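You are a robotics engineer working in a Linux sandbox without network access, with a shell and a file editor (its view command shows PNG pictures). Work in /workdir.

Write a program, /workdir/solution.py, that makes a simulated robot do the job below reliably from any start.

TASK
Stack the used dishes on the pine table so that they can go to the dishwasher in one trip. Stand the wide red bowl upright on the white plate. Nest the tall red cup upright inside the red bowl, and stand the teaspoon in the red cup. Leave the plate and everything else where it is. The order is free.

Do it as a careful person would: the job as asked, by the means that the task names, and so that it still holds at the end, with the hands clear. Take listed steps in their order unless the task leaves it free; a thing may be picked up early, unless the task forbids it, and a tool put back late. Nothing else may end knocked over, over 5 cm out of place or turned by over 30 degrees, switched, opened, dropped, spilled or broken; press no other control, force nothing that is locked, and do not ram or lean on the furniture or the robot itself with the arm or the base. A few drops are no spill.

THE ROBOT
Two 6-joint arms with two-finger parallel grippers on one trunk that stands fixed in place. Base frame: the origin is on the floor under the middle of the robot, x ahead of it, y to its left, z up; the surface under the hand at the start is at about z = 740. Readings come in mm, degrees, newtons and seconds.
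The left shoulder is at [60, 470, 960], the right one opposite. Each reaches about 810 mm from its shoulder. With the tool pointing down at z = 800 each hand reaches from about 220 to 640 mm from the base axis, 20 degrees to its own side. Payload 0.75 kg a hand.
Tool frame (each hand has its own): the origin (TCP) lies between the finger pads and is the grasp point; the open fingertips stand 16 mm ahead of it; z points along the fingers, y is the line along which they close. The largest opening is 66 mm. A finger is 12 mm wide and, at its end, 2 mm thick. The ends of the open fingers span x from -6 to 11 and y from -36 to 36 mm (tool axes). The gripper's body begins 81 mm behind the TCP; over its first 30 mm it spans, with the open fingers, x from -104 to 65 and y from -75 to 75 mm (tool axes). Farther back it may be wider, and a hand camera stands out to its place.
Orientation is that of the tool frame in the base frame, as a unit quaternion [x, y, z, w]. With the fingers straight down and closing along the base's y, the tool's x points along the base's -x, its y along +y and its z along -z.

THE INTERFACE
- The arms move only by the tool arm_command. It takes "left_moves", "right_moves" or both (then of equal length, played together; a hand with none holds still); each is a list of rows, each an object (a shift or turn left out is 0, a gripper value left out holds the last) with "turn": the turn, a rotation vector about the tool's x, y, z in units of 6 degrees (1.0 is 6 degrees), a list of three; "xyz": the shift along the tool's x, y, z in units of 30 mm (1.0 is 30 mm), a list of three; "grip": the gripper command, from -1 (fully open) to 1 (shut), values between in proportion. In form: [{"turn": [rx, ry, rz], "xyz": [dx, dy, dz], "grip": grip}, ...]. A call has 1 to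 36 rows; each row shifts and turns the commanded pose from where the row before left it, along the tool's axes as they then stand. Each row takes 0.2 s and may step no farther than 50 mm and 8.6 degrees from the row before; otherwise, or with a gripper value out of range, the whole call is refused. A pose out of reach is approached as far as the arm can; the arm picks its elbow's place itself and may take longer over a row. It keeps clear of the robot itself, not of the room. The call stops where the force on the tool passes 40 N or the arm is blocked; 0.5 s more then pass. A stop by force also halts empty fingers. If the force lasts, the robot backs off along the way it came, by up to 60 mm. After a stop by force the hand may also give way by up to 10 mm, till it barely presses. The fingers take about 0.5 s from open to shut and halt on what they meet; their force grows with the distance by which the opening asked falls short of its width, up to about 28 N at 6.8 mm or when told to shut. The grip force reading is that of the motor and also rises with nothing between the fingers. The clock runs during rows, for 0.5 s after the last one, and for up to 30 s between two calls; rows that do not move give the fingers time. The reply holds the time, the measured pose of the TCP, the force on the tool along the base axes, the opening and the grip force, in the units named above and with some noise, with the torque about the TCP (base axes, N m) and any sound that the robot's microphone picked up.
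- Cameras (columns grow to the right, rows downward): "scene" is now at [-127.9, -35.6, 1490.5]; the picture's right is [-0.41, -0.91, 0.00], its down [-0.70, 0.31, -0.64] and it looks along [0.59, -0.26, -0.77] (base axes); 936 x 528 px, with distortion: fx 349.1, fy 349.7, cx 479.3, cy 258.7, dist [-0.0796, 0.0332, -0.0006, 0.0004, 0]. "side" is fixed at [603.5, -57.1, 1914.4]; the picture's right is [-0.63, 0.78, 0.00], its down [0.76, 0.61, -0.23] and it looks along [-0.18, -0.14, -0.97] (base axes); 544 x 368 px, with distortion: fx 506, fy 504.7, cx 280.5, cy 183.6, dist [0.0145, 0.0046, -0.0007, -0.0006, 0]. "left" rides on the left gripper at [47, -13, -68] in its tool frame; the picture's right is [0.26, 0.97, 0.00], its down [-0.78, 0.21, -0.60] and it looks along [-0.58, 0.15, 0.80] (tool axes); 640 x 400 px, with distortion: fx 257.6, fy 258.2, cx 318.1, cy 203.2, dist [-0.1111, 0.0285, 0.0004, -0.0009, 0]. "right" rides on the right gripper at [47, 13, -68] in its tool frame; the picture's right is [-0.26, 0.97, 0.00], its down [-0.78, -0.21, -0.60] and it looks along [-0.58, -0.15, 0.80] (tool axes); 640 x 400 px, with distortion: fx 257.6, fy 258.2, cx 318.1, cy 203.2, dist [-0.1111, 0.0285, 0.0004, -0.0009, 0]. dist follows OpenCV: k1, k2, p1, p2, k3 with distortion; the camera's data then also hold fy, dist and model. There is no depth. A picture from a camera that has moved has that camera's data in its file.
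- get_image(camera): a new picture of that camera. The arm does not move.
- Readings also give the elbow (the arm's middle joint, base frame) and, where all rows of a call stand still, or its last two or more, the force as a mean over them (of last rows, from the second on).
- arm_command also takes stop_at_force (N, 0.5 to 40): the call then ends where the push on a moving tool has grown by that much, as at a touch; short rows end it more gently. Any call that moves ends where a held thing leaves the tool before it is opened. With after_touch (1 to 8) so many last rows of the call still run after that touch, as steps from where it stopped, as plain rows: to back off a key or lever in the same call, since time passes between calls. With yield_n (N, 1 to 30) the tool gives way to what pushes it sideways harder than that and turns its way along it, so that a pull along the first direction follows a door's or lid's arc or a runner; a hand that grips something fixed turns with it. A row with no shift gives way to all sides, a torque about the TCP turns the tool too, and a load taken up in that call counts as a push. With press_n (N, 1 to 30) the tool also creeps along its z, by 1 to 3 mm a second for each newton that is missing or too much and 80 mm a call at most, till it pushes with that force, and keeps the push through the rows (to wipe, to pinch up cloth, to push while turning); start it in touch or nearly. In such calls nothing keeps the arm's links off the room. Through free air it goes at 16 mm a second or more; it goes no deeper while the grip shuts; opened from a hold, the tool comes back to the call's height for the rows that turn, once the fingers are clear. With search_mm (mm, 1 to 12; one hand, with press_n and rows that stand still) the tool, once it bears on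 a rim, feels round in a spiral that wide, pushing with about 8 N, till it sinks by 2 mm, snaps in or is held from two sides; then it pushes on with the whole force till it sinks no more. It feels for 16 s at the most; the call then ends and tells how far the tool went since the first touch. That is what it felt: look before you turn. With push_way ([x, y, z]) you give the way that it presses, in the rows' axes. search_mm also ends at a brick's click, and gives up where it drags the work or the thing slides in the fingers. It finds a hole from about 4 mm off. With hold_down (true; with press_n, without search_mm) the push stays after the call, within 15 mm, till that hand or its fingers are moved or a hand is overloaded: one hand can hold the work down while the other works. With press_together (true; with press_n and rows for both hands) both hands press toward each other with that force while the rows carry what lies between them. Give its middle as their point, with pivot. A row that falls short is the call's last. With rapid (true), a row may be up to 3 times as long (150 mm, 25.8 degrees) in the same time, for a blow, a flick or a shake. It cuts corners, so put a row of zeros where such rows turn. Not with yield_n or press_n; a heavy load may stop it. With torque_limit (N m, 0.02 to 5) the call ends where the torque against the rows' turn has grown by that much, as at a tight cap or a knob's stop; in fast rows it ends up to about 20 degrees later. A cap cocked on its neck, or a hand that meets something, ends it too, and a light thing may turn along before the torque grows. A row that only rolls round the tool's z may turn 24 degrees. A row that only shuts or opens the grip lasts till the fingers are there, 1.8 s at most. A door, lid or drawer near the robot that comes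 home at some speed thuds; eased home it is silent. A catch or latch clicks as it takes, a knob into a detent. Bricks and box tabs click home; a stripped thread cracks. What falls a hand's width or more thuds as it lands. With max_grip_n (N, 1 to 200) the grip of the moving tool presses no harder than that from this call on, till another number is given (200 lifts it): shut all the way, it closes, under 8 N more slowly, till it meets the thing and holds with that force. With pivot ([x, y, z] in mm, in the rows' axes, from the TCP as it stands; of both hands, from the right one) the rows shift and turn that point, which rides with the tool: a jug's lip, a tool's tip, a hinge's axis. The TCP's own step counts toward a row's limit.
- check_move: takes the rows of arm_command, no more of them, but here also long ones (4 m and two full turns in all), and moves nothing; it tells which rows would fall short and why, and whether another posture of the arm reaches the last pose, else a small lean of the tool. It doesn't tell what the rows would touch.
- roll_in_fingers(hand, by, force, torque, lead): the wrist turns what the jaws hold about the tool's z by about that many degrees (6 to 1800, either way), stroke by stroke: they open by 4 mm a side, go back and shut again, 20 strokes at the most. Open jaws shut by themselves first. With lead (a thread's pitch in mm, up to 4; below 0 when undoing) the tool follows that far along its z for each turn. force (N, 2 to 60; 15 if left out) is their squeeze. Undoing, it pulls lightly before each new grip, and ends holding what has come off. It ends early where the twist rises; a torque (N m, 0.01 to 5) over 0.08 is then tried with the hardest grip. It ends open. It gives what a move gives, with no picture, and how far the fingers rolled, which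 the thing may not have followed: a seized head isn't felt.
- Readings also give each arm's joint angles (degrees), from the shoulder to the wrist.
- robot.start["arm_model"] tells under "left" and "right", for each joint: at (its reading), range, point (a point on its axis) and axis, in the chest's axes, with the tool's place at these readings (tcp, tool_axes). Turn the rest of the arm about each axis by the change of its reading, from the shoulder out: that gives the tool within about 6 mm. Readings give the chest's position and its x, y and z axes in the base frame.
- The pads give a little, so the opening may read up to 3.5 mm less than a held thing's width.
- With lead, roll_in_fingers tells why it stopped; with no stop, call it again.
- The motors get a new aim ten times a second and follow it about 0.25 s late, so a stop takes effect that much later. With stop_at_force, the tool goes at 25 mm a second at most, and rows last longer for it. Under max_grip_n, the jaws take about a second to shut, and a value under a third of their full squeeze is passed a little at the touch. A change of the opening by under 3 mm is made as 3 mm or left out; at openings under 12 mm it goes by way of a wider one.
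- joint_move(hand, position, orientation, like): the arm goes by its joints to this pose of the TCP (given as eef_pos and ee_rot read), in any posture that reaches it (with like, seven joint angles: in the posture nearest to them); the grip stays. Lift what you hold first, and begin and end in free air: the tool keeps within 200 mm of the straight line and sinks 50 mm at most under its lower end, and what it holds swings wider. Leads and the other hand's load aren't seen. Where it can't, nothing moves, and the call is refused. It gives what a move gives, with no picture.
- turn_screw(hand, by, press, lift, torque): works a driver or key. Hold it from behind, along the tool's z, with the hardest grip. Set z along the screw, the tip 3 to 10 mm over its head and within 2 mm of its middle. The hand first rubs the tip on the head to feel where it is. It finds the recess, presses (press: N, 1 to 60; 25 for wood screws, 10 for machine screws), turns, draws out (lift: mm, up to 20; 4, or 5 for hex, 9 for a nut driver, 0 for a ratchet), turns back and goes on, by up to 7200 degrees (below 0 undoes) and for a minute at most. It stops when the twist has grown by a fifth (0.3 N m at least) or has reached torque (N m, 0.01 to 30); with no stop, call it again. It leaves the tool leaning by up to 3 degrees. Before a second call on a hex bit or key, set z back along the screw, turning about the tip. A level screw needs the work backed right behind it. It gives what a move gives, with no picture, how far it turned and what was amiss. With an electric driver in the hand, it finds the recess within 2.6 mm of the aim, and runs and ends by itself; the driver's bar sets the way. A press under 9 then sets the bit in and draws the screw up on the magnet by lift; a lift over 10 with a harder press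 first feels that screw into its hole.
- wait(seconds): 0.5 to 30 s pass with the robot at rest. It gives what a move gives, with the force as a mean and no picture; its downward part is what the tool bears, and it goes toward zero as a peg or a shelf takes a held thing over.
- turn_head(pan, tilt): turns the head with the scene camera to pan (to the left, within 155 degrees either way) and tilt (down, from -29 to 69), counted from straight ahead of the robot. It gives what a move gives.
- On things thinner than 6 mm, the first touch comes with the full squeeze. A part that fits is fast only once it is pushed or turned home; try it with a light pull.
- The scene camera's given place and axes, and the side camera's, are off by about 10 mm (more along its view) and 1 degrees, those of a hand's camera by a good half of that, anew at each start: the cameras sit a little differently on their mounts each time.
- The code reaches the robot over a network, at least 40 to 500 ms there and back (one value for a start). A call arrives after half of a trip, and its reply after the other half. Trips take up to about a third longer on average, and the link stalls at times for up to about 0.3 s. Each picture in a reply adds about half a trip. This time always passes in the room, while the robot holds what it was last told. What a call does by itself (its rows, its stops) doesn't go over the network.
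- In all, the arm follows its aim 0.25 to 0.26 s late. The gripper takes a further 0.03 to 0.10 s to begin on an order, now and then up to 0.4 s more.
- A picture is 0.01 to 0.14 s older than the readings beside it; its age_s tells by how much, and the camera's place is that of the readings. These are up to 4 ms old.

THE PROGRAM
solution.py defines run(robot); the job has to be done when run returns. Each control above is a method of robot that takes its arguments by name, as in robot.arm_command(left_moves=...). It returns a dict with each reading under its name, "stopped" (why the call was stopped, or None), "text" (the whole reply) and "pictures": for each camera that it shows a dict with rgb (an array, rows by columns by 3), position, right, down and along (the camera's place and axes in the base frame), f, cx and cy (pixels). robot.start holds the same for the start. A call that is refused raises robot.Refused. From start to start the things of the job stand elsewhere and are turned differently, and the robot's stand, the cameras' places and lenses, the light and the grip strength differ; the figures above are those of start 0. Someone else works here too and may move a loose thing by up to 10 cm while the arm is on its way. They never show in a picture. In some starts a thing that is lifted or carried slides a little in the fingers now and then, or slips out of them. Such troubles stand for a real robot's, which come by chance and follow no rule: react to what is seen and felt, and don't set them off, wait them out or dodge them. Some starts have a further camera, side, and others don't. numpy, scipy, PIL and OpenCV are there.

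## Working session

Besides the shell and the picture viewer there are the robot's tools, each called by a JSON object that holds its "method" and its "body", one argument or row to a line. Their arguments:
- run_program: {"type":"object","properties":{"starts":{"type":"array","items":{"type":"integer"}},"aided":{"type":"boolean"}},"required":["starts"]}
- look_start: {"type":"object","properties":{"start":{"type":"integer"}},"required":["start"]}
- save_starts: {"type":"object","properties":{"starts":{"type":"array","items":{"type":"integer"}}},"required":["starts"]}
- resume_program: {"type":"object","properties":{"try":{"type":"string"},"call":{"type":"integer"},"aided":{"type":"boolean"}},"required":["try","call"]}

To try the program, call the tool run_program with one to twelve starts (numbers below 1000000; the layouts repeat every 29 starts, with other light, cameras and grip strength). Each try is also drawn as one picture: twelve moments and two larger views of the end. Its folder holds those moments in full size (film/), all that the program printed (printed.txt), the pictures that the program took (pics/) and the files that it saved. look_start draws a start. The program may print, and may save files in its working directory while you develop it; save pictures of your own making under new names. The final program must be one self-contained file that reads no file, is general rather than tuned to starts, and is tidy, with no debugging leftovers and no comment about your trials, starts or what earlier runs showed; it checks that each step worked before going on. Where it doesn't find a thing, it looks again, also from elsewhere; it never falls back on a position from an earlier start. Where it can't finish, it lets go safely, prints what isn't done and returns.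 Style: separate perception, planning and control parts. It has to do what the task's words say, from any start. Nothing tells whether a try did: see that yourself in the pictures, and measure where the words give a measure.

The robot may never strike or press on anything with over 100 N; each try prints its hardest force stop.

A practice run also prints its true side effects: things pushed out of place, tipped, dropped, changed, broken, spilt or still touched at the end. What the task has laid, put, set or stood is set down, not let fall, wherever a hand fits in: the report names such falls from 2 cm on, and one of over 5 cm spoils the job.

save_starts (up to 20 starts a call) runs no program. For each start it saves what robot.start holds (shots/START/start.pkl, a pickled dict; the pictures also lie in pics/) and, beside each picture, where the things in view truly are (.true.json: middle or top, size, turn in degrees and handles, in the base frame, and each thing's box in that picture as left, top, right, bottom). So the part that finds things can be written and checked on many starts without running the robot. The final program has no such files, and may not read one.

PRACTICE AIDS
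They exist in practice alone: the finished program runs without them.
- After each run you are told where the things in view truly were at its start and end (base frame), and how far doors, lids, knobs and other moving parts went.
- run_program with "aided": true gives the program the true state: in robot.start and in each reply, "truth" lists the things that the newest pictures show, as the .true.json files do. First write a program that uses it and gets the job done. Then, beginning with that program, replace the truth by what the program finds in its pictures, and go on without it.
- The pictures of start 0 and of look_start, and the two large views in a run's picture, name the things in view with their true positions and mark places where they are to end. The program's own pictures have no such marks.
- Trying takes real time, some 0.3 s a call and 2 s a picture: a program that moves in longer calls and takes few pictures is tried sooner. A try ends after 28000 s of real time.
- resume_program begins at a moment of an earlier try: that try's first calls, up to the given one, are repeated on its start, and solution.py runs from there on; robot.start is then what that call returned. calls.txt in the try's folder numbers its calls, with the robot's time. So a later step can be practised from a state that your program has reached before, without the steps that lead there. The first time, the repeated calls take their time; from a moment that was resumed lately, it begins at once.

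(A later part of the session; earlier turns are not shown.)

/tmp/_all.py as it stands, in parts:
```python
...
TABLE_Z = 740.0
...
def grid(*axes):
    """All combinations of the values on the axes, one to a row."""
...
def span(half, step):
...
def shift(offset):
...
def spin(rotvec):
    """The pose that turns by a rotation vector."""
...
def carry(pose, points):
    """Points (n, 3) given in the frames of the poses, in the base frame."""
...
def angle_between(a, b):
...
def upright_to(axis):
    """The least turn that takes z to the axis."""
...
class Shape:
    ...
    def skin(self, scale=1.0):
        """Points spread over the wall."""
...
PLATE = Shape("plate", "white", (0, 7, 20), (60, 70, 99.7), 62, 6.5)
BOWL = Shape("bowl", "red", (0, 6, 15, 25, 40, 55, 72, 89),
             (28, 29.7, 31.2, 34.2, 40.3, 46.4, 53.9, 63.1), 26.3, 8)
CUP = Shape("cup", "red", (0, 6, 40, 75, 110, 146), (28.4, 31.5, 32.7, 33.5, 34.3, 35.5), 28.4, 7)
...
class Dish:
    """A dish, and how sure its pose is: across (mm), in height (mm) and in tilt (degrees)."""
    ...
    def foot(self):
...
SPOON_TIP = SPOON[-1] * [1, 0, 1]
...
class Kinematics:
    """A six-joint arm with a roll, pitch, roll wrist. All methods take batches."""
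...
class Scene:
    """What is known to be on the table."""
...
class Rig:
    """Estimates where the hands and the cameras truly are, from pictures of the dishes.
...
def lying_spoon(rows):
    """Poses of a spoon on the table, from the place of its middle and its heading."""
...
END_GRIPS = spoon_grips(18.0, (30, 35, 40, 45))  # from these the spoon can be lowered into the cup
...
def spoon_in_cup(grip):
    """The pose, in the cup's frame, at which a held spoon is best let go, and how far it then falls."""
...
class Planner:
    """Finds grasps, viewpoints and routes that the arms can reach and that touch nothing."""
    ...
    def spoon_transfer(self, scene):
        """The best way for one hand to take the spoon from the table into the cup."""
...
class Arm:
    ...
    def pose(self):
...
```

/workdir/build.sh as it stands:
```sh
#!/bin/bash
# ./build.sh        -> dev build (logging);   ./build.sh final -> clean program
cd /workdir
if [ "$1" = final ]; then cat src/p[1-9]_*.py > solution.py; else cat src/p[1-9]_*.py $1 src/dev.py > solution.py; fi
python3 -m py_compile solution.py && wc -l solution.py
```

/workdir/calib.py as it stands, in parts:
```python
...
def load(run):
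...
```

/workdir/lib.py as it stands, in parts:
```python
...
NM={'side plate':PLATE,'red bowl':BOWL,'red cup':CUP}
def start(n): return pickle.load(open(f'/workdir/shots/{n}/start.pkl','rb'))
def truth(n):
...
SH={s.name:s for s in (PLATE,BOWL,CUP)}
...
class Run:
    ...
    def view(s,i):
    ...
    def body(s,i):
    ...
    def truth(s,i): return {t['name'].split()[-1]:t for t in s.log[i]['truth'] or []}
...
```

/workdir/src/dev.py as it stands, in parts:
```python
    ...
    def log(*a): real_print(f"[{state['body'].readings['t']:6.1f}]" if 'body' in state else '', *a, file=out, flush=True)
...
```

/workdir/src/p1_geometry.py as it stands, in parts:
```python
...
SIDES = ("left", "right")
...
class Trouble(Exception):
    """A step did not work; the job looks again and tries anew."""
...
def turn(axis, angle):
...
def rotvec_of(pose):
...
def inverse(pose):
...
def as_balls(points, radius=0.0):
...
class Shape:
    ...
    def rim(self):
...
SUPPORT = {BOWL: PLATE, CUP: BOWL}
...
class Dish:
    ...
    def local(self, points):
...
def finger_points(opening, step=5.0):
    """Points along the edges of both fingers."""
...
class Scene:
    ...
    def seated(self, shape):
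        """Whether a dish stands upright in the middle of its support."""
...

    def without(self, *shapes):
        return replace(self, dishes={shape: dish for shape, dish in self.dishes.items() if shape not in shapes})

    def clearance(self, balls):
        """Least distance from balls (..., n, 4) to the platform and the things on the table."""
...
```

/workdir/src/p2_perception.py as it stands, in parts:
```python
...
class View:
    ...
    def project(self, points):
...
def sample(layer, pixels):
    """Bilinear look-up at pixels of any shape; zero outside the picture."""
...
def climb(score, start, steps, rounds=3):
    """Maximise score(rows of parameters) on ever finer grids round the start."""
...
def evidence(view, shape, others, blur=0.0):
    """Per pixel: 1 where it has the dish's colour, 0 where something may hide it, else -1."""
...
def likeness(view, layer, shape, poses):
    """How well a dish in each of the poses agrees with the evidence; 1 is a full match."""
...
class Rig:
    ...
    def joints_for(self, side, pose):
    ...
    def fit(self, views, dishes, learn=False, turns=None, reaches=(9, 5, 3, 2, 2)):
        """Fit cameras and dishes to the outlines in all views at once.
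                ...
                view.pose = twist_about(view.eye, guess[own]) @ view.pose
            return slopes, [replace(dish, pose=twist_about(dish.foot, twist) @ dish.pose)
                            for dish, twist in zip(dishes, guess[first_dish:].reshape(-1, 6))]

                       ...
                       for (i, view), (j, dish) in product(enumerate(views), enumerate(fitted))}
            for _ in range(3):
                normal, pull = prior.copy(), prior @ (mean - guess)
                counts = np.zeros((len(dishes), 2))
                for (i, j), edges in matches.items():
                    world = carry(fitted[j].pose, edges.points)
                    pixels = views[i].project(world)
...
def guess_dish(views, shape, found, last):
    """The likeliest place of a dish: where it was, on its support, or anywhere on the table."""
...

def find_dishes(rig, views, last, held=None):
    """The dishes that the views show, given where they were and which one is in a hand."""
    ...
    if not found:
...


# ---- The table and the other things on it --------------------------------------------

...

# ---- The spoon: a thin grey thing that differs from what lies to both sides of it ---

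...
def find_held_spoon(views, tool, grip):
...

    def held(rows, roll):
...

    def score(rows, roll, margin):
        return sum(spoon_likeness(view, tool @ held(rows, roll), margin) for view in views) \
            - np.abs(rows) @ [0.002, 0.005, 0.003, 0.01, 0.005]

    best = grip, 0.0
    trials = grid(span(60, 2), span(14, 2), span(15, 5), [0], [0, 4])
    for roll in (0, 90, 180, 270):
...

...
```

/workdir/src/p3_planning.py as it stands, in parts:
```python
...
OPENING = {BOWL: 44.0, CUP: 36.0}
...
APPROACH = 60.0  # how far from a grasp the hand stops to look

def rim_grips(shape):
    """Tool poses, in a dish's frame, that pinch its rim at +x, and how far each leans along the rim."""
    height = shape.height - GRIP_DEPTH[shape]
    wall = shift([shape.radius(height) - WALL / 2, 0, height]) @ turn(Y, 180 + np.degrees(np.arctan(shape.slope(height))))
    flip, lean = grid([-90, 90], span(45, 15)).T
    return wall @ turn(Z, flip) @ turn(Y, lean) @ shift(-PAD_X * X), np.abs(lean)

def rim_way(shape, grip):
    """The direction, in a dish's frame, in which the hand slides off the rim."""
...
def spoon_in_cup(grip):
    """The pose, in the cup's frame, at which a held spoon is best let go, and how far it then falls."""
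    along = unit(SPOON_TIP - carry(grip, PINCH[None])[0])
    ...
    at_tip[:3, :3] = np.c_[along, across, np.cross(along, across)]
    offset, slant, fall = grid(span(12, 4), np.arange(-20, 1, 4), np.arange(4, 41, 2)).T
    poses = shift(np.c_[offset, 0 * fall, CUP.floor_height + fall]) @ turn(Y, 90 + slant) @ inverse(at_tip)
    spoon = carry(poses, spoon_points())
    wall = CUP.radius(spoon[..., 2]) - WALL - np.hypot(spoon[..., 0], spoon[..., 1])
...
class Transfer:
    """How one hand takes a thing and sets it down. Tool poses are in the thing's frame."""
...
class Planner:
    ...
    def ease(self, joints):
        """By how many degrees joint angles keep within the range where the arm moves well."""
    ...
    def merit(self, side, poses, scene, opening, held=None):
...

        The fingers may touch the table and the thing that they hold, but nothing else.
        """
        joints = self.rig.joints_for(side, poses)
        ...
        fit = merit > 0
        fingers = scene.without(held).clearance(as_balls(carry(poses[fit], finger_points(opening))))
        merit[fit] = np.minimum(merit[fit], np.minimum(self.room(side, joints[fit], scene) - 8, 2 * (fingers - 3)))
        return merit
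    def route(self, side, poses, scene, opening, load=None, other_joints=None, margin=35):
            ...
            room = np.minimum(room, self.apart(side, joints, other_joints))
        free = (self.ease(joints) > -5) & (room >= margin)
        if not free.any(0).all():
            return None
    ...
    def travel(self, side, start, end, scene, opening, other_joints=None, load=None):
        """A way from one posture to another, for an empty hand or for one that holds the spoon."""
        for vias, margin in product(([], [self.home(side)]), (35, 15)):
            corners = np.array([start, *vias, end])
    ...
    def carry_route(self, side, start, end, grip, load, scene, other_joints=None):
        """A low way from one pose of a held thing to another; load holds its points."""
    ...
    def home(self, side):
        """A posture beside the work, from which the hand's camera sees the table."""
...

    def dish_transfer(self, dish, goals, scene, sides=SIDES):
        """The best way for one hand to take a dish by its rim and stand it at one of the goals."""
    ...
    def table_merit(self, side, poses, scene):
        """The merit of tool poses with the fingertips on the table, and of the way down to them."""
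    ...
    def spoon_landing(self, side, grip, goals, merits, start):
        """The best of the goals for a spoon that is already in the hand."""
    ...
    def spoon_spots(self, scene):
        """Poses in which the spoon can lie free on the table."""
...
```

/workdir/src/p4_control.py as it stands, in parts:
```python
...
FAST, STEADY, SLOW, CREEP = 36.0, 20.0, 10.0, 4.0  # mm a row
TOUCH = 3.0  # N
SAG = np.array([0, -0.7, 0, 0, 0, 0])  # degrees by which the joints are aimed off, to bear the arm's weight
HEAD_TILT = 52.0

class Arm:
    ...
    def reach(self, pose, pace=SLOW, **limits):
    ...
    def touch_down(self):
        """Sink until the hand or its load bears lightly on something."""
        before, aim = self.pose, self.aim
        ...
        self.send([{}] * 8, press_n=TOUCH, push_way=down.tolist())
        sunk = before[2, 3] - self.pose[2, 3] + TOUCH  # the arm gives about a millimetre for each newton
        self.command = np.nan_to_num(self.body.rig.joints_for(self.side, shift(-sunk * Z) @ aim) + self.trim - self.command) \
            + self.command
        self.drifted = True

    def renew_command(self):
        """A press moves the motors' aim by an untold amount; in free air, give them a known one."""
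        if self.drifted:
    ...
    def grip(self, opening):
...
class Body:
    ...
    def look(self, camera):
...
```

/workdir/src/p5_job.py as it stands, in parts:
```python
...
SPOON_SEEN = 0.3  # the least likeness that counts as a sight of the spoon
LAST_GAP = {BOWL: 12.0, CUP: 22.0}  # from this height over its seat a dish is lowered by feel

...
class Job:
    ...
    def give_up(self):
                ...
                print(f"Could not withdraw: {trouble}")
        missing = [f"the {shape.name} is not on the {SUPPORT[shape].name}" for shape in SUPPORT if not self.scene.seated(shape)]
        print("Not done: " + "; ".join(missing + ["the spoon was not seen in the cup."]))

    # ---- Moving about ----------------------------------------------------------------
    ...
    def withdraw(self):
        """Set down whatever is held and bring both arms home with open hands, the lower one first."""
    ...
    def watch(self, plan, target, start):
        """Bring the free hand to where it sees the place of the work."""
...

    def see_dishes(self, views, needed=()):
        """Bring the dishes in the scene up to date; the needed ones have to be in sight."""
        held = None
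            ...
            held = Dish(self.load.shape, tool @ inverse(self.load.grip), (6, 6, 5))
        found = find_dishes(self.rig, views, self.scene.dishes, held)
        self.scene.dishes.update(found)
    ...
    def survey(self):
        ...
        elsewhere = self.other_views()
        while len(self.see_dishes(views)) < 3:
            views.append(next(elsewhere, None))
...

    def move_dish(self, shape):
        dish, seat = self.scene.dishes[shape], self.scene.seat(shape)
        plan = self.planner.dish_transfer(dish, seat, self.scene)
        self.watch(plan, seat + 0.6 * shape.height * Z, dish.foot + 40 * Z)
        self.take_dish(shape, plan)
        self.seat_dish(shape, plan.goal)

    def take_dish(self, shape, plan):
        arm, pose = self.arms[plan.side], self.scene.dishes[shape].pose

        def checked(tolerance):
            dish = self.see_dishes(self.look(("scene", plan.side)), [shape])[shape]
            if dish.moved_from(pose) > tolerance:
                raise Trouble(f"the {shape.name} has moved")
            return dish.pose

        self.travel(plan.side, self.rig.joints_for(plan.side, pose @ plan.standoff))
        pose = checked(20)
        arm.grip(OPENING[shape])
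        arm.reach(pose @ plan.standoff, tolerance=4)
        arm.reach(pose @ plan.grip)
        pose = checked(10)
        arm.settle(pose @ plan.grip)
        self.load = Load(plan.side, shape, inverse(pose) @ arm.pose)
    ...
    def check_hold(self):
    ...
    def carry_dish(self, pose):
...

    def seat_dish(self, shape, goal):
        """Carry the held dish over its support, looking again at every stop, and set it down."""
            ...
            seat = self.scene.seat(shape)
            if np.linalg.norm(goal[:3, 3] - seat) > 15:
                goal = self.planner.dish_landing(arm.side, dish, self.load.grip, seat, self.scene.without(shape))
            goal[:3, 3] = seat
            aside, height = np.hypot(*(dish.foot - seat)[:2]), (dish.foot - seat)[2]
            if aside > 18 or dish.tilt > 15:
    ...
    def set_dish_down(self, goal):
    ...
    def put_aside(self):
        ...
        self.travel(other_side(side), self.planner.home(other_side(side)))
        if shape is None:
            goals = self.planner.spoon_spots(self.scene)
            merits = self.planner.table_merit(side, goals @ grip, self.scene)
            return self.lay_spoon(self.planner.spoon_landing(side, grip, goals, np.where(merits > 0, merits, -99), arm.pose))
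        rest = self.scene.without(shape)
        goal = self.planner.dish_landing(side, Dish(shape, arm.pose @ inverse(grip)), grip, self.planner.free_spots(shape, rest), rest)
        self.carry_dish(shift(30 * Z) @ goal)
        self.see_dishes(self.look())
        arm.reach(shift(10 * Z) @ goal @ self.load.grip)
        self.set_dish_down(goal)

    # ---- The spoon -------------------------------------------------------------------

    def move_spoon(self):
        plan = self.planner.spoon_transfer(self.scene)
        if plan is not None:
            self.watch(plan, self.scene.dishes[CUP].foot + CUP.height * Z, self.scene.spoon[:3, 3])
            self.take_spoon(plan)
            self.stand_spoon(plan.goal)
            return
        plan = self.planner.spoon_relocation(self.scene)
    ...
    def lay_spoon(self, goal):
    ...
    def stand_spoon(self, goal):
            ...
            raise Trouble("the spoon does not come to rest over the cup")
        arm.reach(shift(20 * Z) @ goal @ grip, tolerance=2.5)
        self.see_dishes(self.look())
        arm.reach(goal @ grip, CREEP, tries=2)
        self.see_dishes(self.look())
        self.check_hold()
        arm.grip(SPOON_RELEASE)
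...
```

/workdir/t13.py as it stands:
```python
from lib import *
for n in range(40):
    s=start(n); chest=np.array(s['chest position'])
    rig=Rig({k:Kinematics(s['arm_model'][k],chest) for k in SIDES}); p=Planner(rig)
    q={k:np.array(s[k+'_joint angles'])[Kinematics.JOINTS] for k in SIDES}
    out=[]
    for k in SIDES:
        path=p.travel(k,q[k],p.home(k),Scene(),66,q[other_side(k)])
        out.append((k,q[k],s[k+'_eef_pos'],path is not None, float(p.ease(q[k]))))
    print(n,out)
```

View /workdir/v/a.png

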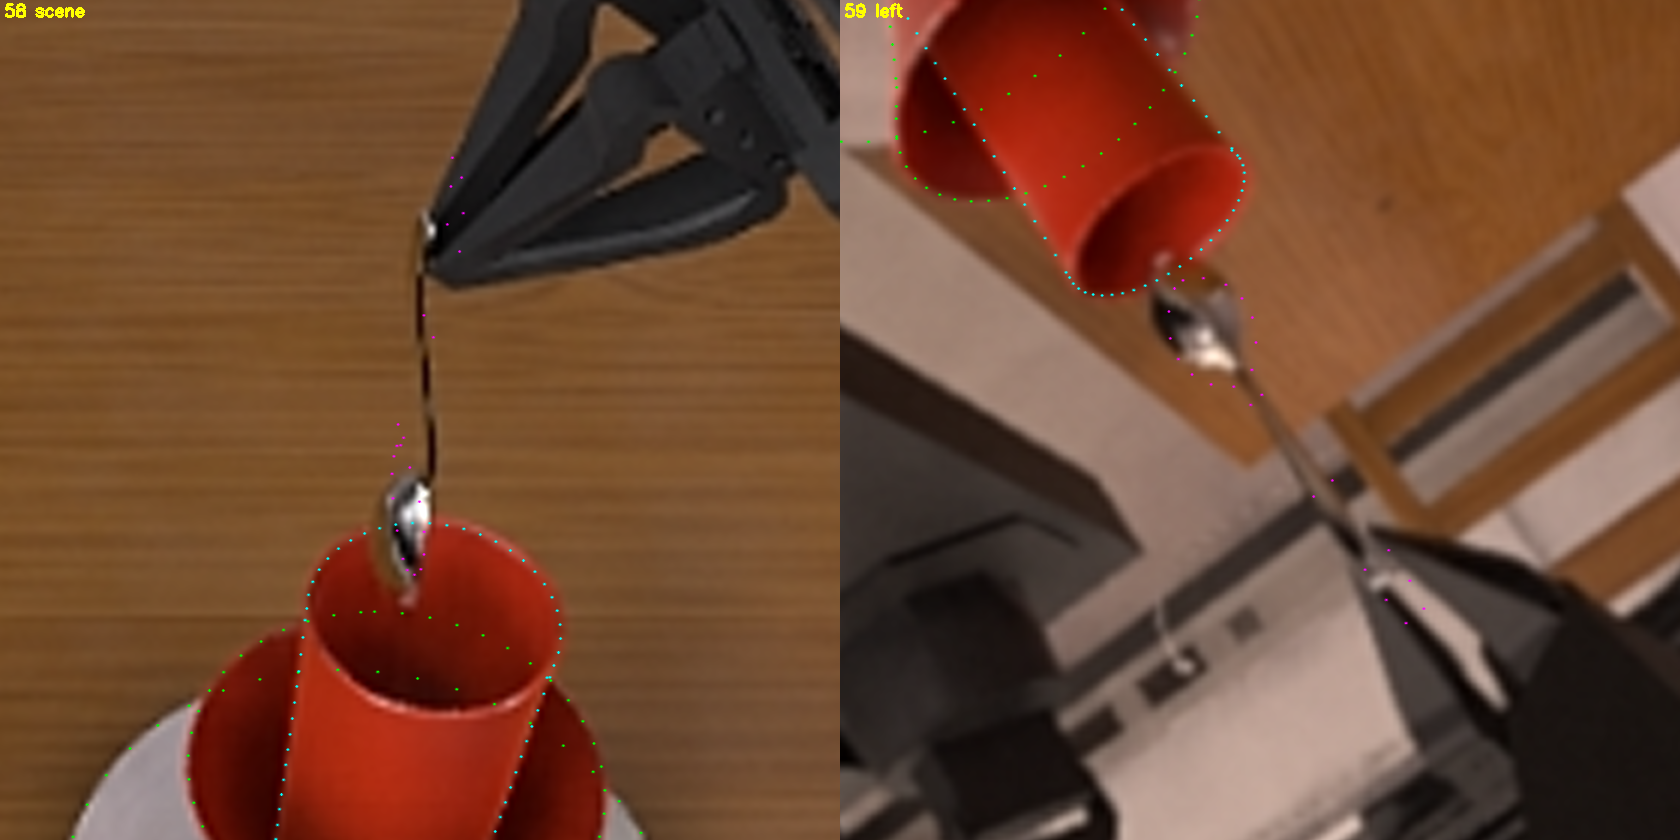

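```bash
cd /workdir && cp -r src src_bak_014
python3 - <<'E'
import re
p='src/p2_perception.py'; s=open(p).read()
old=s[s.index('def find_dishes('):s.index('# ---- The table and the other things')]
new='''def tumbled_guesses(views, shape, others):
    """A few likely poses of a dish that may lean or lie in any way."""
    layers = [evidence(view, shape, others) for view in views]

    def poses(rows):
        """From the place of the middle and the turn about x and y."""
        return shift(rows[:, :3]) @ spin(np.c_[rows[:, 3:], 0 * rows[:, 0]]) @ shift(-shape.height / 2 * Z)

    def score(rows):
        trials = poses(rows)
        sunk = np.maximum(TABLE_Z - carry(trials, shape.skin())[..., 2].min(1), 0)
        return sum(likeness(view, layer, shape, trials) for view, layer in zip(views, layers)) - 0.02 * sunk

    middles = grid(np.arange(200, 900, 16), span(650, 16), TABLE_Z + np.arange(35, 140, 16))
    red = sum(sample(evidence(view, shape, [], 2.0), view.project(middles)) for view in views)
    middles = middles[np.argsort(-red)[:min(np.sum(red > max(0.6 * red.max(), 0.5)), 700)]]
    if not len(middles):
        return []
    tilts = grid(span(110, 22), span(110, 22))
    rows = np.array([max((np.r_[middle, tilt] for middle in middles[[np.argmax(score(np.c_[middles, np.tile(tilt, (len(middles), 1))]))]]), key=len)
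                     for tilt in tilts[np.linalg.norm(tilts, axis=1) < 115]])
    guesses = []
    for row in rows[np.argsort(-score(rows))]:
        if len(guesses) < 4 and all(angle_between(poses(row[None])[0, :3, 2], guess.pose[:3, 2]) > 40 for guess in guesses):
            guesses.append(Dish(shape, poses(climb(score, row, [6, 6, 6, 7, 7], 2)[0][None])[0], (15, 15, 15)))
    return guesses


def confirmed(rig, views, guesses, learn):
    """The guessed dishes whose outlines fit, by their shapes, each with its share of matching points."""
    fitted, counts = rig.fit(views, guesses, learn) if guesses else ([], [])
    return {dish.shape: (dish, matched / expected) for dish, (matched, expected) in zip(fitted, counts)
            if matched > max(0.6 * expected, 15)}


def find_dishes(rig, views, last, held=None, tumbled=False):
    """The dishes that the views show, given where they were and which one is in a hand.

    With tumbled, a dish that does not stand anywhere is also looked for in any other pose.
    """
    found = {held.shape: held} if held else {}
    for shape in (PLATE, BOWL, CUP):
        if shape not in found:
            dish = guess_dish(views, shape, found, last.get(shape))
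            if dish is not None:
                found[shape] = dish
    found = {shape: dish for shape, (dish, _) in confirmed(rig, views, list(found.values()), True).items()}
    for shape in (BOWL, CUP):
        if tumbled and shape not in found:
            others = list(found.values())
            fits = [confirmed(rig, views, others + [guess], False).get(shape) for guess in tumbled_guesses(views, shape, others)]
            if any(fits):
                found[shape] = max(filter(None, fits), key=lambda fit: fit[1])[0]
    return {shape: dish if held and shape is held.shape else replace(dish, pose=shift(dish.foot) @ upright_to(dish.pose[:3, 2]))
            for shape, dish in found.items()}


'''
s=s.replace(old,new)
s=s.replace('''    rows = np.array([max((np.r_[middle, tilt] for middle in middles[[np.argmax(score(np.c_[middles, np.tile(tilt, (len(middles), 1))]))]]), key=len)
                     for tilt in tilts[np.linalg.norm(tilts, axis=1) < 115]])
''','''    trials = [np.c_[middles, np.tile(tilt, (len(middles), 1))] for tilt in tilts[np.linalg.norm(tilts, axis=1) < 115]]
    rows = np.array([rows[np.argmax(score(rows))] for rows in trials])
''')
open(p,'w').write(s)
E
cat > t15.py <<'E'
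from lib import *
r=Run('014_start7')
last={SH[n]:Dish(SH[n],T) for n,T in r.log[58]['dishes']}
for idx in ([61,62,63],[61,62,63,64],[61,62,63,64,65],[70,71,72]):
    rig=r.rig(idx[0]); views=[r.view(i) for i in idx]; t=time.time()
    f=find_dishes(rig,views,last,None,True)
    print(idx,round(time.time()-t,1),[(d.shape.name,d.foot+d.pose[:3,2]*d.shape.height/2,round(d.tilt,1)) for d in f.values()])
    others=[f[PLATE],f[BOWL]]
    for g in tumbled_guesses(views,CUP,others):
        ft,c=rig.fit(views,others+[g]); d=ft[-1]
        print('   guess',g.foot+g.pose[:3,2]*73,g.pose[:3,2]*100,'->',d.foot+d.pose[:3,2]*73,d.pose[:3,2]*100,c[-1])
print(r.truth(61)['cup'])
E
python3 t15.py
```

```text
[61, 62, 63] 2.1 [('plate', array([ 325.4, -142.3,  750.4]), np.float64(0.3)), ('bowl', array([ 327.9, -141.5,  791.8]), np.float64(0.2)), ('cup', array([ 322.7, -119. ,  834.3]), np.float64(23.5))]
   guess [ 322. -119.  832.] [-6.  37.4 92.5] -> [ 322.7 -119.1  834.3] [-6.3 39.4 91.7] [257. 281.]
   guess [ 322. -132.  855.] [  7.9 -74.2 -66.6] -> [ 322.6 -114.9  835.7] [  6.8 -30.6 -95. ] [ 89. 221.]
   guess [ 322. -134.  858.] [  6.1 -94.2 -32.9] -> [ 324.  -136.8  860.1] [  4.5 -98.8 -14.7] [103. 306.]
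   guess [ 325. -141.  843.] [-11.   70.5  70. ] -> [ 322.8 -120.9  835.1] [-6.1 41.9 90.6] [249. 290.]
[61, 62, 63, 64] 2.7 [('plate', array([ 325.2, -142.4,  750.3]), np.float64(0.2)), ('bowl', array([ 327.7, -141.6,  791.8]), np.float64(0.2)), ('cup', array([ 322.8, -119. ,  834.4]), np.float64(23.5))]
   guess [ 328. -116.  832.] [-11.9  37.4  92. ] -> [ 323.  -119.   834.4] [-6.5 39.3 91.7] [295. 314.]
   guess [ 322. -135.  861.] [  7.  -82.2 -56.6] -> [ 328.3 -113.3  837. ] [ 11.1 -32.1 -94. ] [100. 291.]
   guess [ 322. -142.  858.] [-5.1 85.7 51.3] -> [ 323.2 -126.1  838.3] [-5.2 50.6 86.1] [117. 301.]
   guess [ 322. -144.  814.] [-12.2  -7.8  98.9] -> [ 324.3 -144.1  819.9] [-6.5 15.1 98.6] [114. 233.]
[61, 62, 63, 64, 65] 3.3 [('plate', array([ 325. , -142.4,  750.3]), np.float64(0.3)), ('bowl', array([ 327.8, -141.5,  791.4]), np.float64(0.2)), ('cup', array([ 323.2, -119. ,  834.3]), np.float64(23.3))]
   guess [ 322. -128.  838.] [-5.8 53.7 84.2] -> [ 323.3 -119.   834.3] [-6.4 38.9 91.9] [399. 420.]
   guess [ 328. -137.  849.] [ 15.5 -70.  -69.7] -> [ 326.3 -126.   844. ] [ 13.6 -51.9 -84.4] [ 94. 257.]
   guess [ 322. -144.  817.] [-6.1 -1.7 99.8] -> [ 323.4 -133.5  825.4] [-6.6 30.4 95. ] [134. 303.]
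   guess [ 322. -145.  861.] [-4.8 92.  38.9] -> [ 326.1 -145.5  851. ] [-7.7 79.6 60.1] [180. 381.]
[70, 71, 72] 2.1 [('plate', array([ 325.4, -142.5,  750.3]), np.float64(0.2)), ('bowl', array([ 327.9, -141.8,  791.8]), np.float64(0.1)), ('cup', array([ 322.5, -119.3,  834.6]), np.float64(23.6))]
   guess [ 322. -132.  839.] [-5.8 55.2 83.2] -> [ 322.5 -119.7  834.9] [-5.4 39.7 91.6] [263. 289.]
   guess [ 322. -132.  858.] [  6.  -74.7 -66.2] -> [ 325.8 -117.3  837. ] [  9.4 -35.9 -92.9] [ 47. 217.]
   guess [ 322. -137.  861.] [  0.  -94.6 -32.6] -> [ 321.4 -142.5  875.1] [  2.6 -92.8 -37.1] [118. 316.]
   guess [ 322. -141.  855.] [-4.8 92.  38.9] -> [ 322.5 -126.8  838.3] [-5.6 53.8 84.1] [209. 271.]
{'name': 'red cup', 'centre': [328.0, -121.0, 834.0], 'size': [72.0, 71.0, 146.0], 'yaw': -59.0, 'tilt': 23, 'foot_top_z': [749.0, 919.0]}
```

```bash
cd /workdir && python3 - <<'E'
def edit(p,*pairs):
    s=open(p).read()
    for a,b in pairs:
        assert s.count(a)==1,(s.count(a),a)
        s=s.replace(a,b)
    open(p,'w').write(s)
open('ed.py','w').write('''def edit(p,*pairs):
    s=open(p).read()
    for a,b in pairs:
        assert s.count(a)==1,(s.count(a),a)
        s=s.replace(a,b)
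    open(p,'w').write(s)
def between(p,a,b,new):
    s=open(p).read(); i=s.index(a); j=s.index(b,i) if b else len(s)
    open(p,'w').write(s[:i]+new+s[j:])
P1,P2,P3,P4,P5=['/workdir/src/'+n for n in ('p1_geometry.py','p2_perception.py','p3_planning.py','p4_control.py','p5_job.py')]
''')
E
python3 - <<'E'
import sys; sys.path.insert(0,'/workdir')
from ed import *
edit(P2,
('def find_dishes(rig, views, last, held=None, tumbled=False):','def find_dishes(rig, views, last, held=None, needed=()):'),
('With tumbled, a dish that does not stand anywhere is also looked for in any other pose.','A needed dish that is in none of the usual poses is also looked for in any other.'),
('if tumbled and shape not in found:','if shape in needed and shape not in found:'),
('TABLE_Z + np.arange(35, 140, 16))','TABLE_Z + np.arange(35, 260, 16))'),
("trials = grid(span(60, 2), span(14, 2), span(15, 5), [0], [0, 4])","trials = grid(span(60, 2), span(14, 2), [-10, -5, 0], [0], [0, 4])"),
("- np.abs(rows) @ [0.002, 0.005, 0.003, 0.01, 0.005]","- np.abs(rows) @ [0.002, 0.005, 0.005, 0.01, 0.005] - 0.02 * np.maximum(rows[:, 2], 0)"),
)
edit(P3,
('''def rim_grips(shape):
    """Tool poses, in a dish's frame, that pinch its rim at +x, and how far each leans along the rim."""''','''def rim_grips(shape, most):
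    """Tool poses, in a dish's frame, that pinch its rim at +x, and how far each leans along the rim."""'''),
('span(45, 15)).T\n    return wall','span(most, 15)).T\n    return wall'),
('''    offset, slant, fall = grid(span(12, 4), np.arange(-20, 1, 4), np.arange(4, 41, 2)).T
    poses = shift(np.c_[offset, 0 * fall, CUP.floor_height + fall]) @ turn(Y, 90 + slant) @ inverse(at_tip)
''','''    offset, fall = grid(span(6, 2), np.arange(8, 41, 2)).T
    poses = shift(np.c_[offset, 0 * fall, CUP.floor_height + fall]) @ turn(Y, 90) @ inverse(at_tip)
'''),
('"""The pose, in the cup\'s frame, at which a held spoon is best let go, and how far it then falls."""','"""The pose, in the cup\'s frame, at which a spoon that hangs plumb is best let go, and how far it then falls."""'),
('''        The fingers may touch the table and the thing that they hold, but nothing else.
''','''        The fingers may touch the dish that is given as held, or without one the table, but nothing else.
'''),
('''        fingers = scene.without(held).clearance(as_balls(carry(poses[fit], finger_points(opening))))
''','''        points = carry(poses[fit], finger_points(opening))
        fingers = scene.without(held).clearance(as_balls(points))
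        if held is not None:
            fingers = np.minimum(fingers, points[..., 2].min(-1) - TABLE_Z)
'''),
('''        free = (self.ease(joints) > -5) & (room >= margin)
''','''        ease = self.ease(joints)
        free = (ease > min(ease[0, 0], 0) - 5) & (room >= margin)
'''),
('for vias, margin in product(([], [self.home(side)]), (35, 15)):','for margin, vias in product((35, 15, 3), ([], [self.home(side)])):'),
)
between(P3,'    def dish_transfer(','    # ---- The spoon','''    def dish_transfer(self, dish, goals, scene):
        """The best way for one hand to take a dish by its rim and stand it at one of the goals, if any."""
        grips, leans = rim_grips(dish.shape, 45 if dish.tilt < 40 else 60)
        standoffs = shift(APPROACH * rim_way(dish.shape, grips)) @ grips
        spins = turn(Z, np.arange(0, 360, 15.0))
        starts = dish.pose @ spins
        ends = (shift(np.atleast_2d(goals))[:, None] @ spins).reshape(-1, 4, 4)
        swing = np.degrees(np.arccos(np.clip((np.einsum("aij,bij->ab", starts[:, :3, :3], ends[:, :3, :3]) - 1) / 2, -1, 1)))
        uphill = np.clip(starts[:, 2, 0] / 0.3, -1, 1)  # in a leaning dish, what it holds lies on the low side
        rest = scene.without(dish.shape)

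        def merits(side, poses, scene):
            return np.min([self.merit(side, poses[:, None] @ tool, scene, OPENING[dish.shape], dish.shape)
                           for tool in (grips, standoffs)], 0)

        options = []
        for side in SIDES:
            table = np.minimum(merits(side, starts, scene)[:, None], merits(side, ends, rest)[None])
            score = np.where(table > 0, table - 0.04 * swing[..., None] - 0.2 * leans + 12 * uphill[:, None, None], -99)
            options += [(score.flat[k], side, *np.unravel_index(k, score.shape))
                        for k in np.argsort(-score, axis=None)[:12] if score.flat[k] > -99]
        for score, side, a, b, g in sorted(options, reverse=True):
            sweep = self.carry_route(side, starts[a], ends[b], grips[g], dish.shape.skin(), rest)
            if sweep is not None:
                return Transfer(side, spins[a] @ grips[g], spins[a] @ standoffs[g], ends[b] @ inverse(spins[a]), sweep, score)
        return None

    def dish_landing(self, side, shape, grip, goals, scene, aim):
        """The best upright pose at one of the goals for a held dish, with the tool near its aim."""
        ends = (shift(np.atleast_2d(goals))[:, None] @ turn(Z, np.arange(0, 360, 5.0))).reshape(-1, 4, 4)
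        merit = self.merit(side, ends @ grip, scene, OPENING[shape], shape)
        change = inverse(aim) @ ends @ grip
        effort = 0.03 * np.linalg.norm(change[:, :3, 3], axis=1) + 0.1 * np.linalg.norm(rotvec_of(change), axis=1)
        if merit.max() <= 0:
            raise Trouble(f"the {side} hand cannot set the {shape.name} down there")
        return ends[np.argmax(np.where(merit > 0, np.minimum(merit, 8) - effort, -np.inf))]

    def free_spots(self, shape, scene, count):
        """Places on the table where a dish can stand, first those that both hands reach best."""
        spots = scene.spots[scene.clearance(as_balls(carry(shift(scene.spots), shape.skin()))) > 40]
        return spots[np.argsort(np.linalg.norm(spots[:, :2] - [420, 0], axis=1))[:count]]

''')
edit(P4,
('''        """Sink until the hand or its load bears lightly on something."""''','''        """Sink, by some 25 mm at most, until the hand or its load bears lightly on something. Returns how far."""'''),
('''        sunk = before[2, 3] - self.pose[2, 3] + TOUCH  # the arm gives about a millimetre for each newton
        self.command = np.nan_to_num(self.body.rig.joints_for(self.side, shift(-sunk * Z) @ aim) + self.trim - self.command) \\
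            + self.command
        self.drifted = True
''','''        sunk = before[2, 3] - self.pose[2, 3]
        lowered = self.body.rig.joints_for(self.side, shift(-(sunk + TOUCH / STIFFNESS) * Z) @ aim)
        if np.isfinite(lowered).all():
            self.command = lowered + self.trim
        self.drifted = True
        return sunk
'''),
('TOUCH = 3.0  # N\n','TOUCH = 3.0  # N\nSTIFFNESS = 1.0  # N for each mm that the command lies beyond the hand\n'),
)
edit(P5,
('''        missing = [f"the {shape.name} is not on the {SUPPORT[shape].name}" for shape in SUPPORT if not self.scene.seated(shape)]
        print("Not done: " + "; ".join(missing + ["the spoon was not seen in the cup."]))
''','''        missing = [step for shape, step in STEPS.items() if not self.scene.seated(shape)]
        print("Not done: " + "; ".join(missing + ["standing the spoon in the cup."]))

    def let_go(self):
        """Lower what is held straight down until it rests on something, and open the hand."""
        arm = self.arms[self.load.side]
        for _ in range(15):
            if arm.touch_down() < 5:
                break
        arm.grip(OPENING[CUP])
        self.load = None
'''),
('''        for _ in range(3):
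            try:
                self.withdraw()
                break
''','''        for attempt in range(4):
            try:
                if attempt and self.load:
                    self.let_go()
                self.withdraw()
                break
'''),
('LAST_GAP = {','STEPS = {BOWL: "standing the bowl on the plate", CUP: "nesting the cup upright in the bowl"}\nLAST_GAP = {'),
('''    def see_dishes(self, views, needed=()):
        """Bring the dishes in the scene up to date; the needed ones have to be in sight."""''','''    def see_dishes(self, views, needed=(), insist=True):
        """Bring the dishes in the scene up to date; the needed ones should be in sight."""'''),
('self.scene.dishes, held)','self.scene.dishes, held, needed)'),
('            if shape not in found:\n                raise Trouble(f"the {shape.name} is not where it should be")','            if insist and shape not in found:\n                raise Trouble(f"the {shape.name} is not in sight")'),
('while len(self.see_dishes(views)) < 3:','while len(self.see_dishes(views, (BOWL, CUP), insist=False)) < 3:'),
('''        arm.reach(shift(20 * Z) @ goal @ grip, tolerance=2.5)
        self.see_dishes(self.look())
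        arm.reach(goal @ grip, CREEP, tries=2)
        self.see_dishes(self.look())
''','''        arm.reach(shift(20 * Z) @ goal @ grip, tolerance=2.5)
        arm.reach(goal @ grip, CREEP, tries=2)
'''),
('''    def seat_dish(self, shape, goal):''','''    def seat_dish(self, shape, aim):'''),
('''            if np.linalg.norm(goal[:3, 3] - seat) > 15:
                goal = self.planner.dish_landing(arm.side, dish, self.load.grip, seat, self.scene.without(shape))
            goal[:3, 3] = seat
''','''            goal = self.planner.dish_landing(arm.side, shape, self.load.grip, seat, self.scene.without(shape), aim)
            aim = goal @ self.load.grip
'''),
('''        if shape is None:
            goals = self.planner.spoon_spots(self.scene)
            merits = self.planner.table_merit(side, goals @ grip, self.scene)
            return self.lay_spoon(self.planner.spoon_landing(side, grip, goals, np.where(merits > 0, merits, -99), arm.pose))
        rest = self.scene.without(shape)
        goal = self.planner.dish_landing(side, Dish(shape, arm.pose @ inverse(grip)), grip, self.planner.free_spots(shape, rest), rest)
        self.carry_dish(shift(30 * Z) @ goal)
        self.see_dishes(self.look())
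        arm.reach(shift(10 * Z) @ goal @ self.load.grip)
        self.set_dish_down(goal)
''','''        if shape is None:
            goals = self.planner.spoon_spots(self.scene)
            merits = self.planner.table_merit(side, goals @ grip, self.scene)
            self.lay_spoon(self.planner.spoon_landing(side, grip, goals, np.where(merits > 0, merits, -99), arm.pose))
        else:
            self.stand_dish(self.planner.free_spots(shape, self.scene.without(shape), 60), arm.pose)

    def stand_dish(self, spots, aim):
        """Stand the held dish on the table, at the spot that keeps the tool nearest to its aim."""
        shape, arm = self.load.shape, self.arms[self.load.side]
        for height in (30, 10):
            self.check_hold()
            self.see_dishes(self.look(), [shape], insist=False)
            goal = self.planner.dish_landing(arm.side, shape, self.load.grip, spots, self.scene.without(shape), aim)
            aim = goal @ self.load.grip
            if height > 10:
                self.carry_dish(shift(height * Z) @ goal)
            arm.reach(shift(height * Z) @ aim, tolerance=3)
        self.set_dish_down(goal)
'''),
)
between(P5,'    def move_dish(','    def take_dish(','''    def move_dish(self, shape):
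        if shape is BOWL and self.scene.rests_in(CUP, BOWL):
            return self.move_aside(CUP)
        dish, seat = self.scene.dishes[shape], self.scene.seat(shape)
        plan = self.planner.dish_transfer(dish, seat, self.scene)
        if plan is None:
            return self.move_aside(shape)
        self.watch(plan, seat + 0.6 * shape.height * Z, dish.foot + 40 * Z)
        self.take_dish(shape, plan)
        self.seat_dish(shape, plan.goal @ plan.grip)

    def move_aside(self, shape):
        """Stand a dish on the table where either hand can take it."""
        dish = self.scene.dishes[shape]
        spots = self.planner.free_spots(shape, self.scene.without(shape), 40)[::5]
        plan = self.planner.dish_transfer(dish, spots, self.scene)
        if plan is None:
            raise Trouble(f"no hand can take the {shape.name}")
        self.watch(plan, plan.goal[:3, 3] + 0.6 * shape.height * Z, dish.foot + 40 * Z)
        self.take_dish(shape, plan)
        self.stand_dish(plan.goal[:3, 3], plan.goal @ plan.grip)

''')
edit(P1,('''    def without(self, *shapes):''','''    def rests_in(self, shape, other):
        """Whether one dish is in or over another."""
        return np.hypot(*self.dishes[other].local(self.dishes[shape].foot)[:2]) < other.rim

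    def without(self, *shapes):'''))
E
cat t6.py; cat t8.py
```

```text
from lib import *
for st in range(29):
    s=start(st); tr=truth(st)
    rig=Rig({k:Kinematics(s['arm_model'][k],np.array(s['chest position'])) for k in SIDES}); P=Planner(rig)
    sc=Scene({sh:Dish(sh,shift([*tr[n]['centre'][:2],740])) for n,sh in NM.items()}); out=f'{st:2d}'; t0=time.time()
    if st==0: print(P.home('left'),P.home('right'))
    for sh in (BOWL,CUP):
        goal=sc.dishes[SUPPORT[sh]].foot+SEAT[sh]*Z
        t=P.dish_transfer(sc.dishes[sh],goal,sc); d=sc.dishes[sh]
        out+=f' | {sh.name} {d.foot[:2].astype(int)}->{goal[:2].astype(int)} '
        out+=f'{t.side[0]} m{t.merit:4.1f} tilt{angle_between(-t.grip[:3,2],Z):3.0f} q{t.sweep[0].astype(int)} top{rig.hand_pose(t.side,t.sweep)[:,2,3].max():.0f}' if t else 'NONE'
        sc.dishes[sh]=Dish(sh,shift(goal))
    print(out,f'{time.time()-t0:.1f}s')
from lib import *
for g in END_GRIPS: P,f=spoon_in_cup(g); print(f,carry(P,np.array([SPOON_TIP,[14,0,0]])).ravel(),round(angle_between((P@g)[:3,2],-Z)))
for st in range(29):
    s=start(st); tr=truth(st)
    rig=Rig({k:Kinematics(s['arm_model'][k],np.array(s['chest position'])) for k in SIDES}); P=Planner(rig)
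    c=np.array([*tr['side plate']['centre'][:2],740.]); t=tr['teaspoon']
    sc=Scene({PLATE:Dish(PLATE,shift(c)),BOWL:Dish(BOWL,shift(c+6.5*Z)),CUP:Dish(CUP,shift(c+25.5*Z))},lying_spoon([*t['centre'][:2],t['yaw']])); t0=time.time()
    p=P.spoon_transfer(sc); out=f"{st:2d} {t['centre'][:2]} {t['yaw']:5.0f} -> {c[:2]} "
    if p is None:
        r=P.spoon_relocation(sc,grid(np.arange(320,620,40),np.arange(-360,300,40),[740]))
        if r: sc.spoon=r.goal; p=P.spoon_transfer(sc); out+=f'RELOC {r.side[0]} m{r.merit:.0f} z{r.grip[:3,2].round(2).tolist()} to {carry(r.goal,SPOON_MIDDLE[None])[0,:2]} '
    out+=f'{p.side[0]} m{p.merit:4.1f} lean{angle_between(-p.grip[:3,2],Z):3.0f} flip{int(p.grip[1,1]<0)} fall{carry(p.goal,SPOON_TIP[None])[0,2]-772.5:3.0f} q{p.sweep[0].astype(int)}{p.sweep[-1].astype(int)}' if p else 'NONE '
    print(out,f'{time.time()-t0:.1f}s')
```

```bash
cd /workdir && cat > t8.py <<'E'
from lib import *
for g in END_GRIPS: P,f=spoon_in_cup(g); print(f,carry(P,np.array([SPOON_TIP,[14,0,0]])).ravel(),round(angle_between((P@g)[:3,2],-Z)))
for st in range(29):
    s=start(st); tr=truth(st)
    rig=Rig({k:Kinematics(s['arm_model'][k],np.array(s['chest position'])) for k in SIDES}); P=Planner(rig)
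    t=tr['teaspoon']; t0=time.time()
    sc=Scene({sh:Dish(sh,shift([*tr[n]['centre'][:2],740])) for n,sh in NM.items()},lying_spoon([*t['centre'][:2],t['yaw']]),None,grid(np.arange(320,620,40),np.arange(-360,300,40),[740]))
    out=f"{st:2d} {t['centre'][:2]} {t['yaw']:5.0f}"
    def sp():
        p=P.spoon_transfer(sc)
        return f' | spoon {p.side[0]} m{p.merit:4.1f} lean{angle_between(-p.grip[:3,2],Z):3.0f} fall{carry(p.goal,SPOON_TIP[None])[0,2]-7-sc.dishes[CUP].foot[2]:3.0f}' if p else ' | spoon NONE                '
    for sh in (BOWL,CUP):
        out+=sp()
        p=P.dish_transfer(sc.dishes[sh],sc.seat(sh),sc)
        out+=f' | {sh.name} '+(f'{p.side[0]} m{p.merit:4.1f} tilt{angle_between(-p.grip[:3,2],Z):3.0f}' if p else 'NONE')
        sc.dishes[sh]=Dish(sh,shift(sc.seat(sh)))
    out+=sp()
    print(out,f'{time.time()-t0:.1f}s',flush=True)
E
python3 t8.py
```

```text
20.0 [ -6.    0.   27.  -10.1   0.  153.3] 63
16.0 [ -6.    0.   23.  -10.4   0.  149.3] 58
14.0 [ -6.    0.   21.  -10.6   0.  147.3] 52
10.0 [ -6.    0.   17.  -10.8   0.  143.3] 47
20.0 [ -6.    0.   27.  -10.1  -0.  153.3] 63
16.0 [ -6.    0.   23.  -10.4  -0.  149.3] 58
14.0 [ -6.    0.   21.  -10.6  -0.  147.3] 52
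10.0 [ -6.    0.   17.  -10.8  -0.  143.3] 47
 0 [269.0, -46.0]  -169 | spoon NONE                 | bowl r m21.1 tilt 28 | spoon NONE                 | cup r m24.4 tilt  2 | spoon NONE                 0.1s
 1 [297.0, 295.0]    36 | spoon NONE                 | bowl l m22.0 tilt 28 | spoon NONE                 | cup r m19.0 tilt 30 | spoon NONE                 0.1s
 2 [277.0, 72.0]    88 | spoon NONE                 | bowl r m15.0 tilt 28 | spoon NONE                 | cup r m25.0 tilt  2 | spoon NONE                 0.2s
 3 [319.0, 227.0]   -10 | spoon NONE                 | bowl l m16.4 tilt 28 | spoon NONE                 | cup r m25.0 tilt  2 | spoon NONE                 0.1s
 4 [325.0, 164.0]   133 | spoon NONE                 | bowl l m16.8 tilt 28 | spoon NONE                 | cup r m17.5 tilt 30 | spoon NONE                 0.1s
 5 [484.0, 187.0]    12 | spoon NONE                 | bowl r m21.7 tilt 28 | spoon NONE                 | cup r m25.0 tilt  2 | spoon l m16.5 lean 40 fall 14 0.3s
 6 [276.0, 181.0]  -159 | spoon NONE                 | bowl l m11.7 tilt 28 | spoon NONE                 | cup r m25.0 tilt  2 | spoon l m 6.8 lean 35 fall 16 0.3s
 7 [320.0, 210.0]   -62 | spoon NONE                 | bowl r m12.4 tilt 28 | spoon NONE                 | cup r m25.0 tilt  2 | spoon NONE                 0.1s
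 8 [349.0, 278.0]    18 | spoon NONE                 | bowl l m21.0 tilt 28 | spoon NONE                 | cup r m24.0 tilt  2 | spoon NONE                 0.1s
 9 [310.0, 73.0]  -143 | spoon NONE                 | bowl r m22.6 tilt 28 | spoon NONE                 | cup r m25.0 tilt  2 | spoon l m12.8 lean 35 fall 16 0.4s
10 [376.0, 142.0]    -9 | spoon NONE                 | bowl r m19.5 tilt 28 | spoon NONE                 | cup r m25.0 tilt  2 | spoon l m13.8 lean 35 fall 16 0.3s
11 [377.0, 226.0]  -179 | spoon NONE                 | bowl l m15.7 tilt 28 | spoon NONE                 | cup r m25.0 tilt  2 | spoon l m 6.3 lean 30 fall 20 0.4s
12 [484.0, 59.0]   106 | spoon NONE                 | bowl r m12.7 tilt 28 | spoon NONE                 | cup r m25.0 tilt  2 | spoon NONE                 0.1s
13 [588.0, 218.0]   -54 | spoon l m 5.8 lean 30 fall 20 | bowl r m20.8 tilt 28 | spoon l m 5.8 lean 30 fall 20 | cup r m17.9 tilt 30 | spoon l m16.2 lean 45 fall 10 0.4s
14 [391.0, 343.0]   -81 | spoon NONE                 | bowl l m17.2 tilt 28 | spoon NONE                 | cup r m21.1 tilt 15 | spoon l m14.0 lean 40 fall 14 0.3s
15 [477.0, 43.0]   148 | spoon NONE                 | bowl r m16.9 tilt 28 | spoon NONE                 | cup r m16.6 tilt 30 | spoon NONE                 0.2s
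16 [424.0, 257.0]   -79 | spoon NONE                 | bowl l m24.4 tilt 28 | spoon NONE                 | cup r m19.0 tilt 30 | spoon l m14.4 lean 45 fall 10 0.3s
17 [312.0, 53.0]  -135 | spoon NONE                 | bowl l m 9.7 tilt 28 | spoon NONE                 | cup r m18.1 tilt 30 | spoon l m 4.0 lean 35 fall 16 0.3s
18 [363.0, 46.0]    42 | spoon r m 7.3 lean 45 fall 10 | bowl r m21.8 tilt 28 | spoon r m 7.3 lean 45 fall 10 | cup r m25.0 tilt  2 | spoon r m 6.8 lean 45 fall 10 0.3s
19 [305.0, 106.0]    33 | spoon NONE                 | bowl l m15.9 tilt 28 | spoon NONE                 | cup r m25.0 tilt  2 | spoon NONE                 0.1s
20 [294.0, 286.0]   110 | spoon l m-15.5 lean 30 fall 20 | bowl l m18.3 tilt 28 | spoon NONE                 | cup r m19.0 tilt 30 | spoon l m-0.6 lean 30 fall 20 0.3s
21 [372.0, 199.0]   109 | spoon NONE                 | bowl l m24.5 tilt 28 | spoon NONE                 | cup r m25.0 tilt  2 | spoon l m 2.1 lean 30 fall 20 0.2s
22 [337.0, 155.0]   123 | spoon NONE                 | bowl r m15.6 tilt 28 | spoon NONE                 | cup r m22.0 tilt 15 | spoon NONE                 0.1s
23 [385.0, 245.0]  -103 | spoon NONE                 | bowl l m10.6 tilt 28 | spoon NONE                 | cup r m25.0 tilt  2 | spoon l m14.8 lean 45 fall 10 0.3s
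24 [349.0, 47.0]   -88 | spoon NONE                 | bowl r m14.7 tilt 28 | spoon NONE                 | cup r m25.0 tilt  2 | spoon l m-2.0 lean 30 fall 20 0.3s
25 [322.0, 79.0]    89 | spoon r m13.2 lean 40 fall 14 | bowl l m23.0 tilt 28 | spoon NONE                 | cup r m25.0 tilt  2 | spoon NONE                 0.2s
26 [670.0, 214.0]    95 | spoon NONE                 | bowl r m 7.7 tilt 28 | spoon NONE                 | cup r m22.0 tilt 15 | spoon NONE                 0.1s
27 [353.0, 57.0]    59 | spoon r m 0.4 lean 30 fall 20 | bowl r m19.9 tilt 28 | spoon r m 0.4 lean 30 fall 20 | cup r m25.0 tilt  2 | spoon r m 0.1 lean 30 fall 20 0.2s
28 [272.0, 359.0]   -88 | spoon NONE                 | bowl l m20.4 tilt 28 | spoon NONE                 | cup r m19.0 tilt 30 | spoon NONE                 0.1s
```

```bash
cd /workdir && cat > t16.py <<'E'
from lib import *
s=start(0)
rig=Rig({k:Kinematics(s['arm_model'][k],np.array(s['chest position'])) for k in SIDES}); P=Planner(rig)
c=np.array([380,-140,740.])
sc=Scene({PLATE:Dish(PLATE,shift(c)),BOWL:Dish(BOWL,shift(c+6.5*Z))},None,None,grid(np.arange(320,620,40),np.arange(-360,300,40),[740]))
for pos in ([350,80],[480,60],[600,0],[560,-200],[500,-330],[380,-340],[650,-150]):
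    row=''; t0=time.time()
    for h in range(0,360,45):
        pose=shift([*pos,740+33])@turn(Z,h)@turn(Y,88)@shift(-73*Z)
        sc.dishes[CUP]=Dish(CUP,pose)
        p=P.dish_transfer(sc.dishes[CUP],sc.seat(CUP),sc)
        if p: row+=f'  {p.side[0]}{p.merit:3.0f}/{angle_between(-p.grip[:3,2],Z):2.0f}'
        else:
            p=P.dish_transfer(sc.dishes[CUP],P.free_spots(CUP,sc.without(CUP),40)[::5],sc)
            row+=f' *{p.side[0]}{p.merit:3.0f}/{angle_between(-p.grip[:3,2],Z):2.0f}' if p else '  -------'
    print(pos,row,f'{time.time()-t0:.0f}s',flush=True)
E
python3 t16.py
```

```text
[350, 80]   l  2/60  l 17/45  l 15/45  l  6/60  -------  r  5/60  -------  ------- 1s
[480, 60]   -------  l  9/60  l 16/45  -------  r  9/45  l  7/60  r  1/60  r -1/60 2s
[600, 0]   -------  -------  l  6/45  l  7/45  l  5/45  r  1/45 *r  6/45  ------- 2s
[560, -200]   -------  -------  -------  -------  -------  r 25/30  r 21/45  r  3/60 1s
[500, -330]   -------  -------  r  5/60  r  5/60  r 16/45  r 22/45  r 24/45  r 12/60 1s
[380, -340]   r 11/60  r  5/60  -------  r  5/60  -------  r 14/60  r 26/30  r 21/45 1s
[650, -150]   -------  -------  -------  r  1/60  r  8/60  r 18/30  r  8/45  ------- 1s
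```

```bash
cd /workdir && python3 - <<'E'
from ed import *
edit(P3,('grid(span(6, 2), np.arange(8, 41, 2))','grid(span(8, 2), np.arange(8, 41, 2))'))
E
python3 t8.py | head -4; python3 t13.py | grep -c False; ./build.sh
```

```text
20.0 [ -8.    0.   27.  -12.1   0.  153.3] 63
16.0 [ -8.    0.   23.  -12.4   0.  149.3] 58
12.0 [ -8.    0.   19.  -12.6   0.  145.3] 52
10.0 [ -8.    0.   17.  -12.8   0.  143.3] 47
0
1884 solution.py
Traceback (most recent call last):
  File "/workdir/t8.py", line 18, in <module>
    print(out,f'{time.time()-t0:.1f}s',flush=True)
    ~~~~~^^^^^^^^^^^^^^^^^^^^^^^^^^^^^^^^^^^^^^^^^
BrokenPipeError: [Errno 32] Broken pipe
Exception ignored on flushing sys.stdout:
BrokenPipeError: [Errno 32] Broken pipe
```

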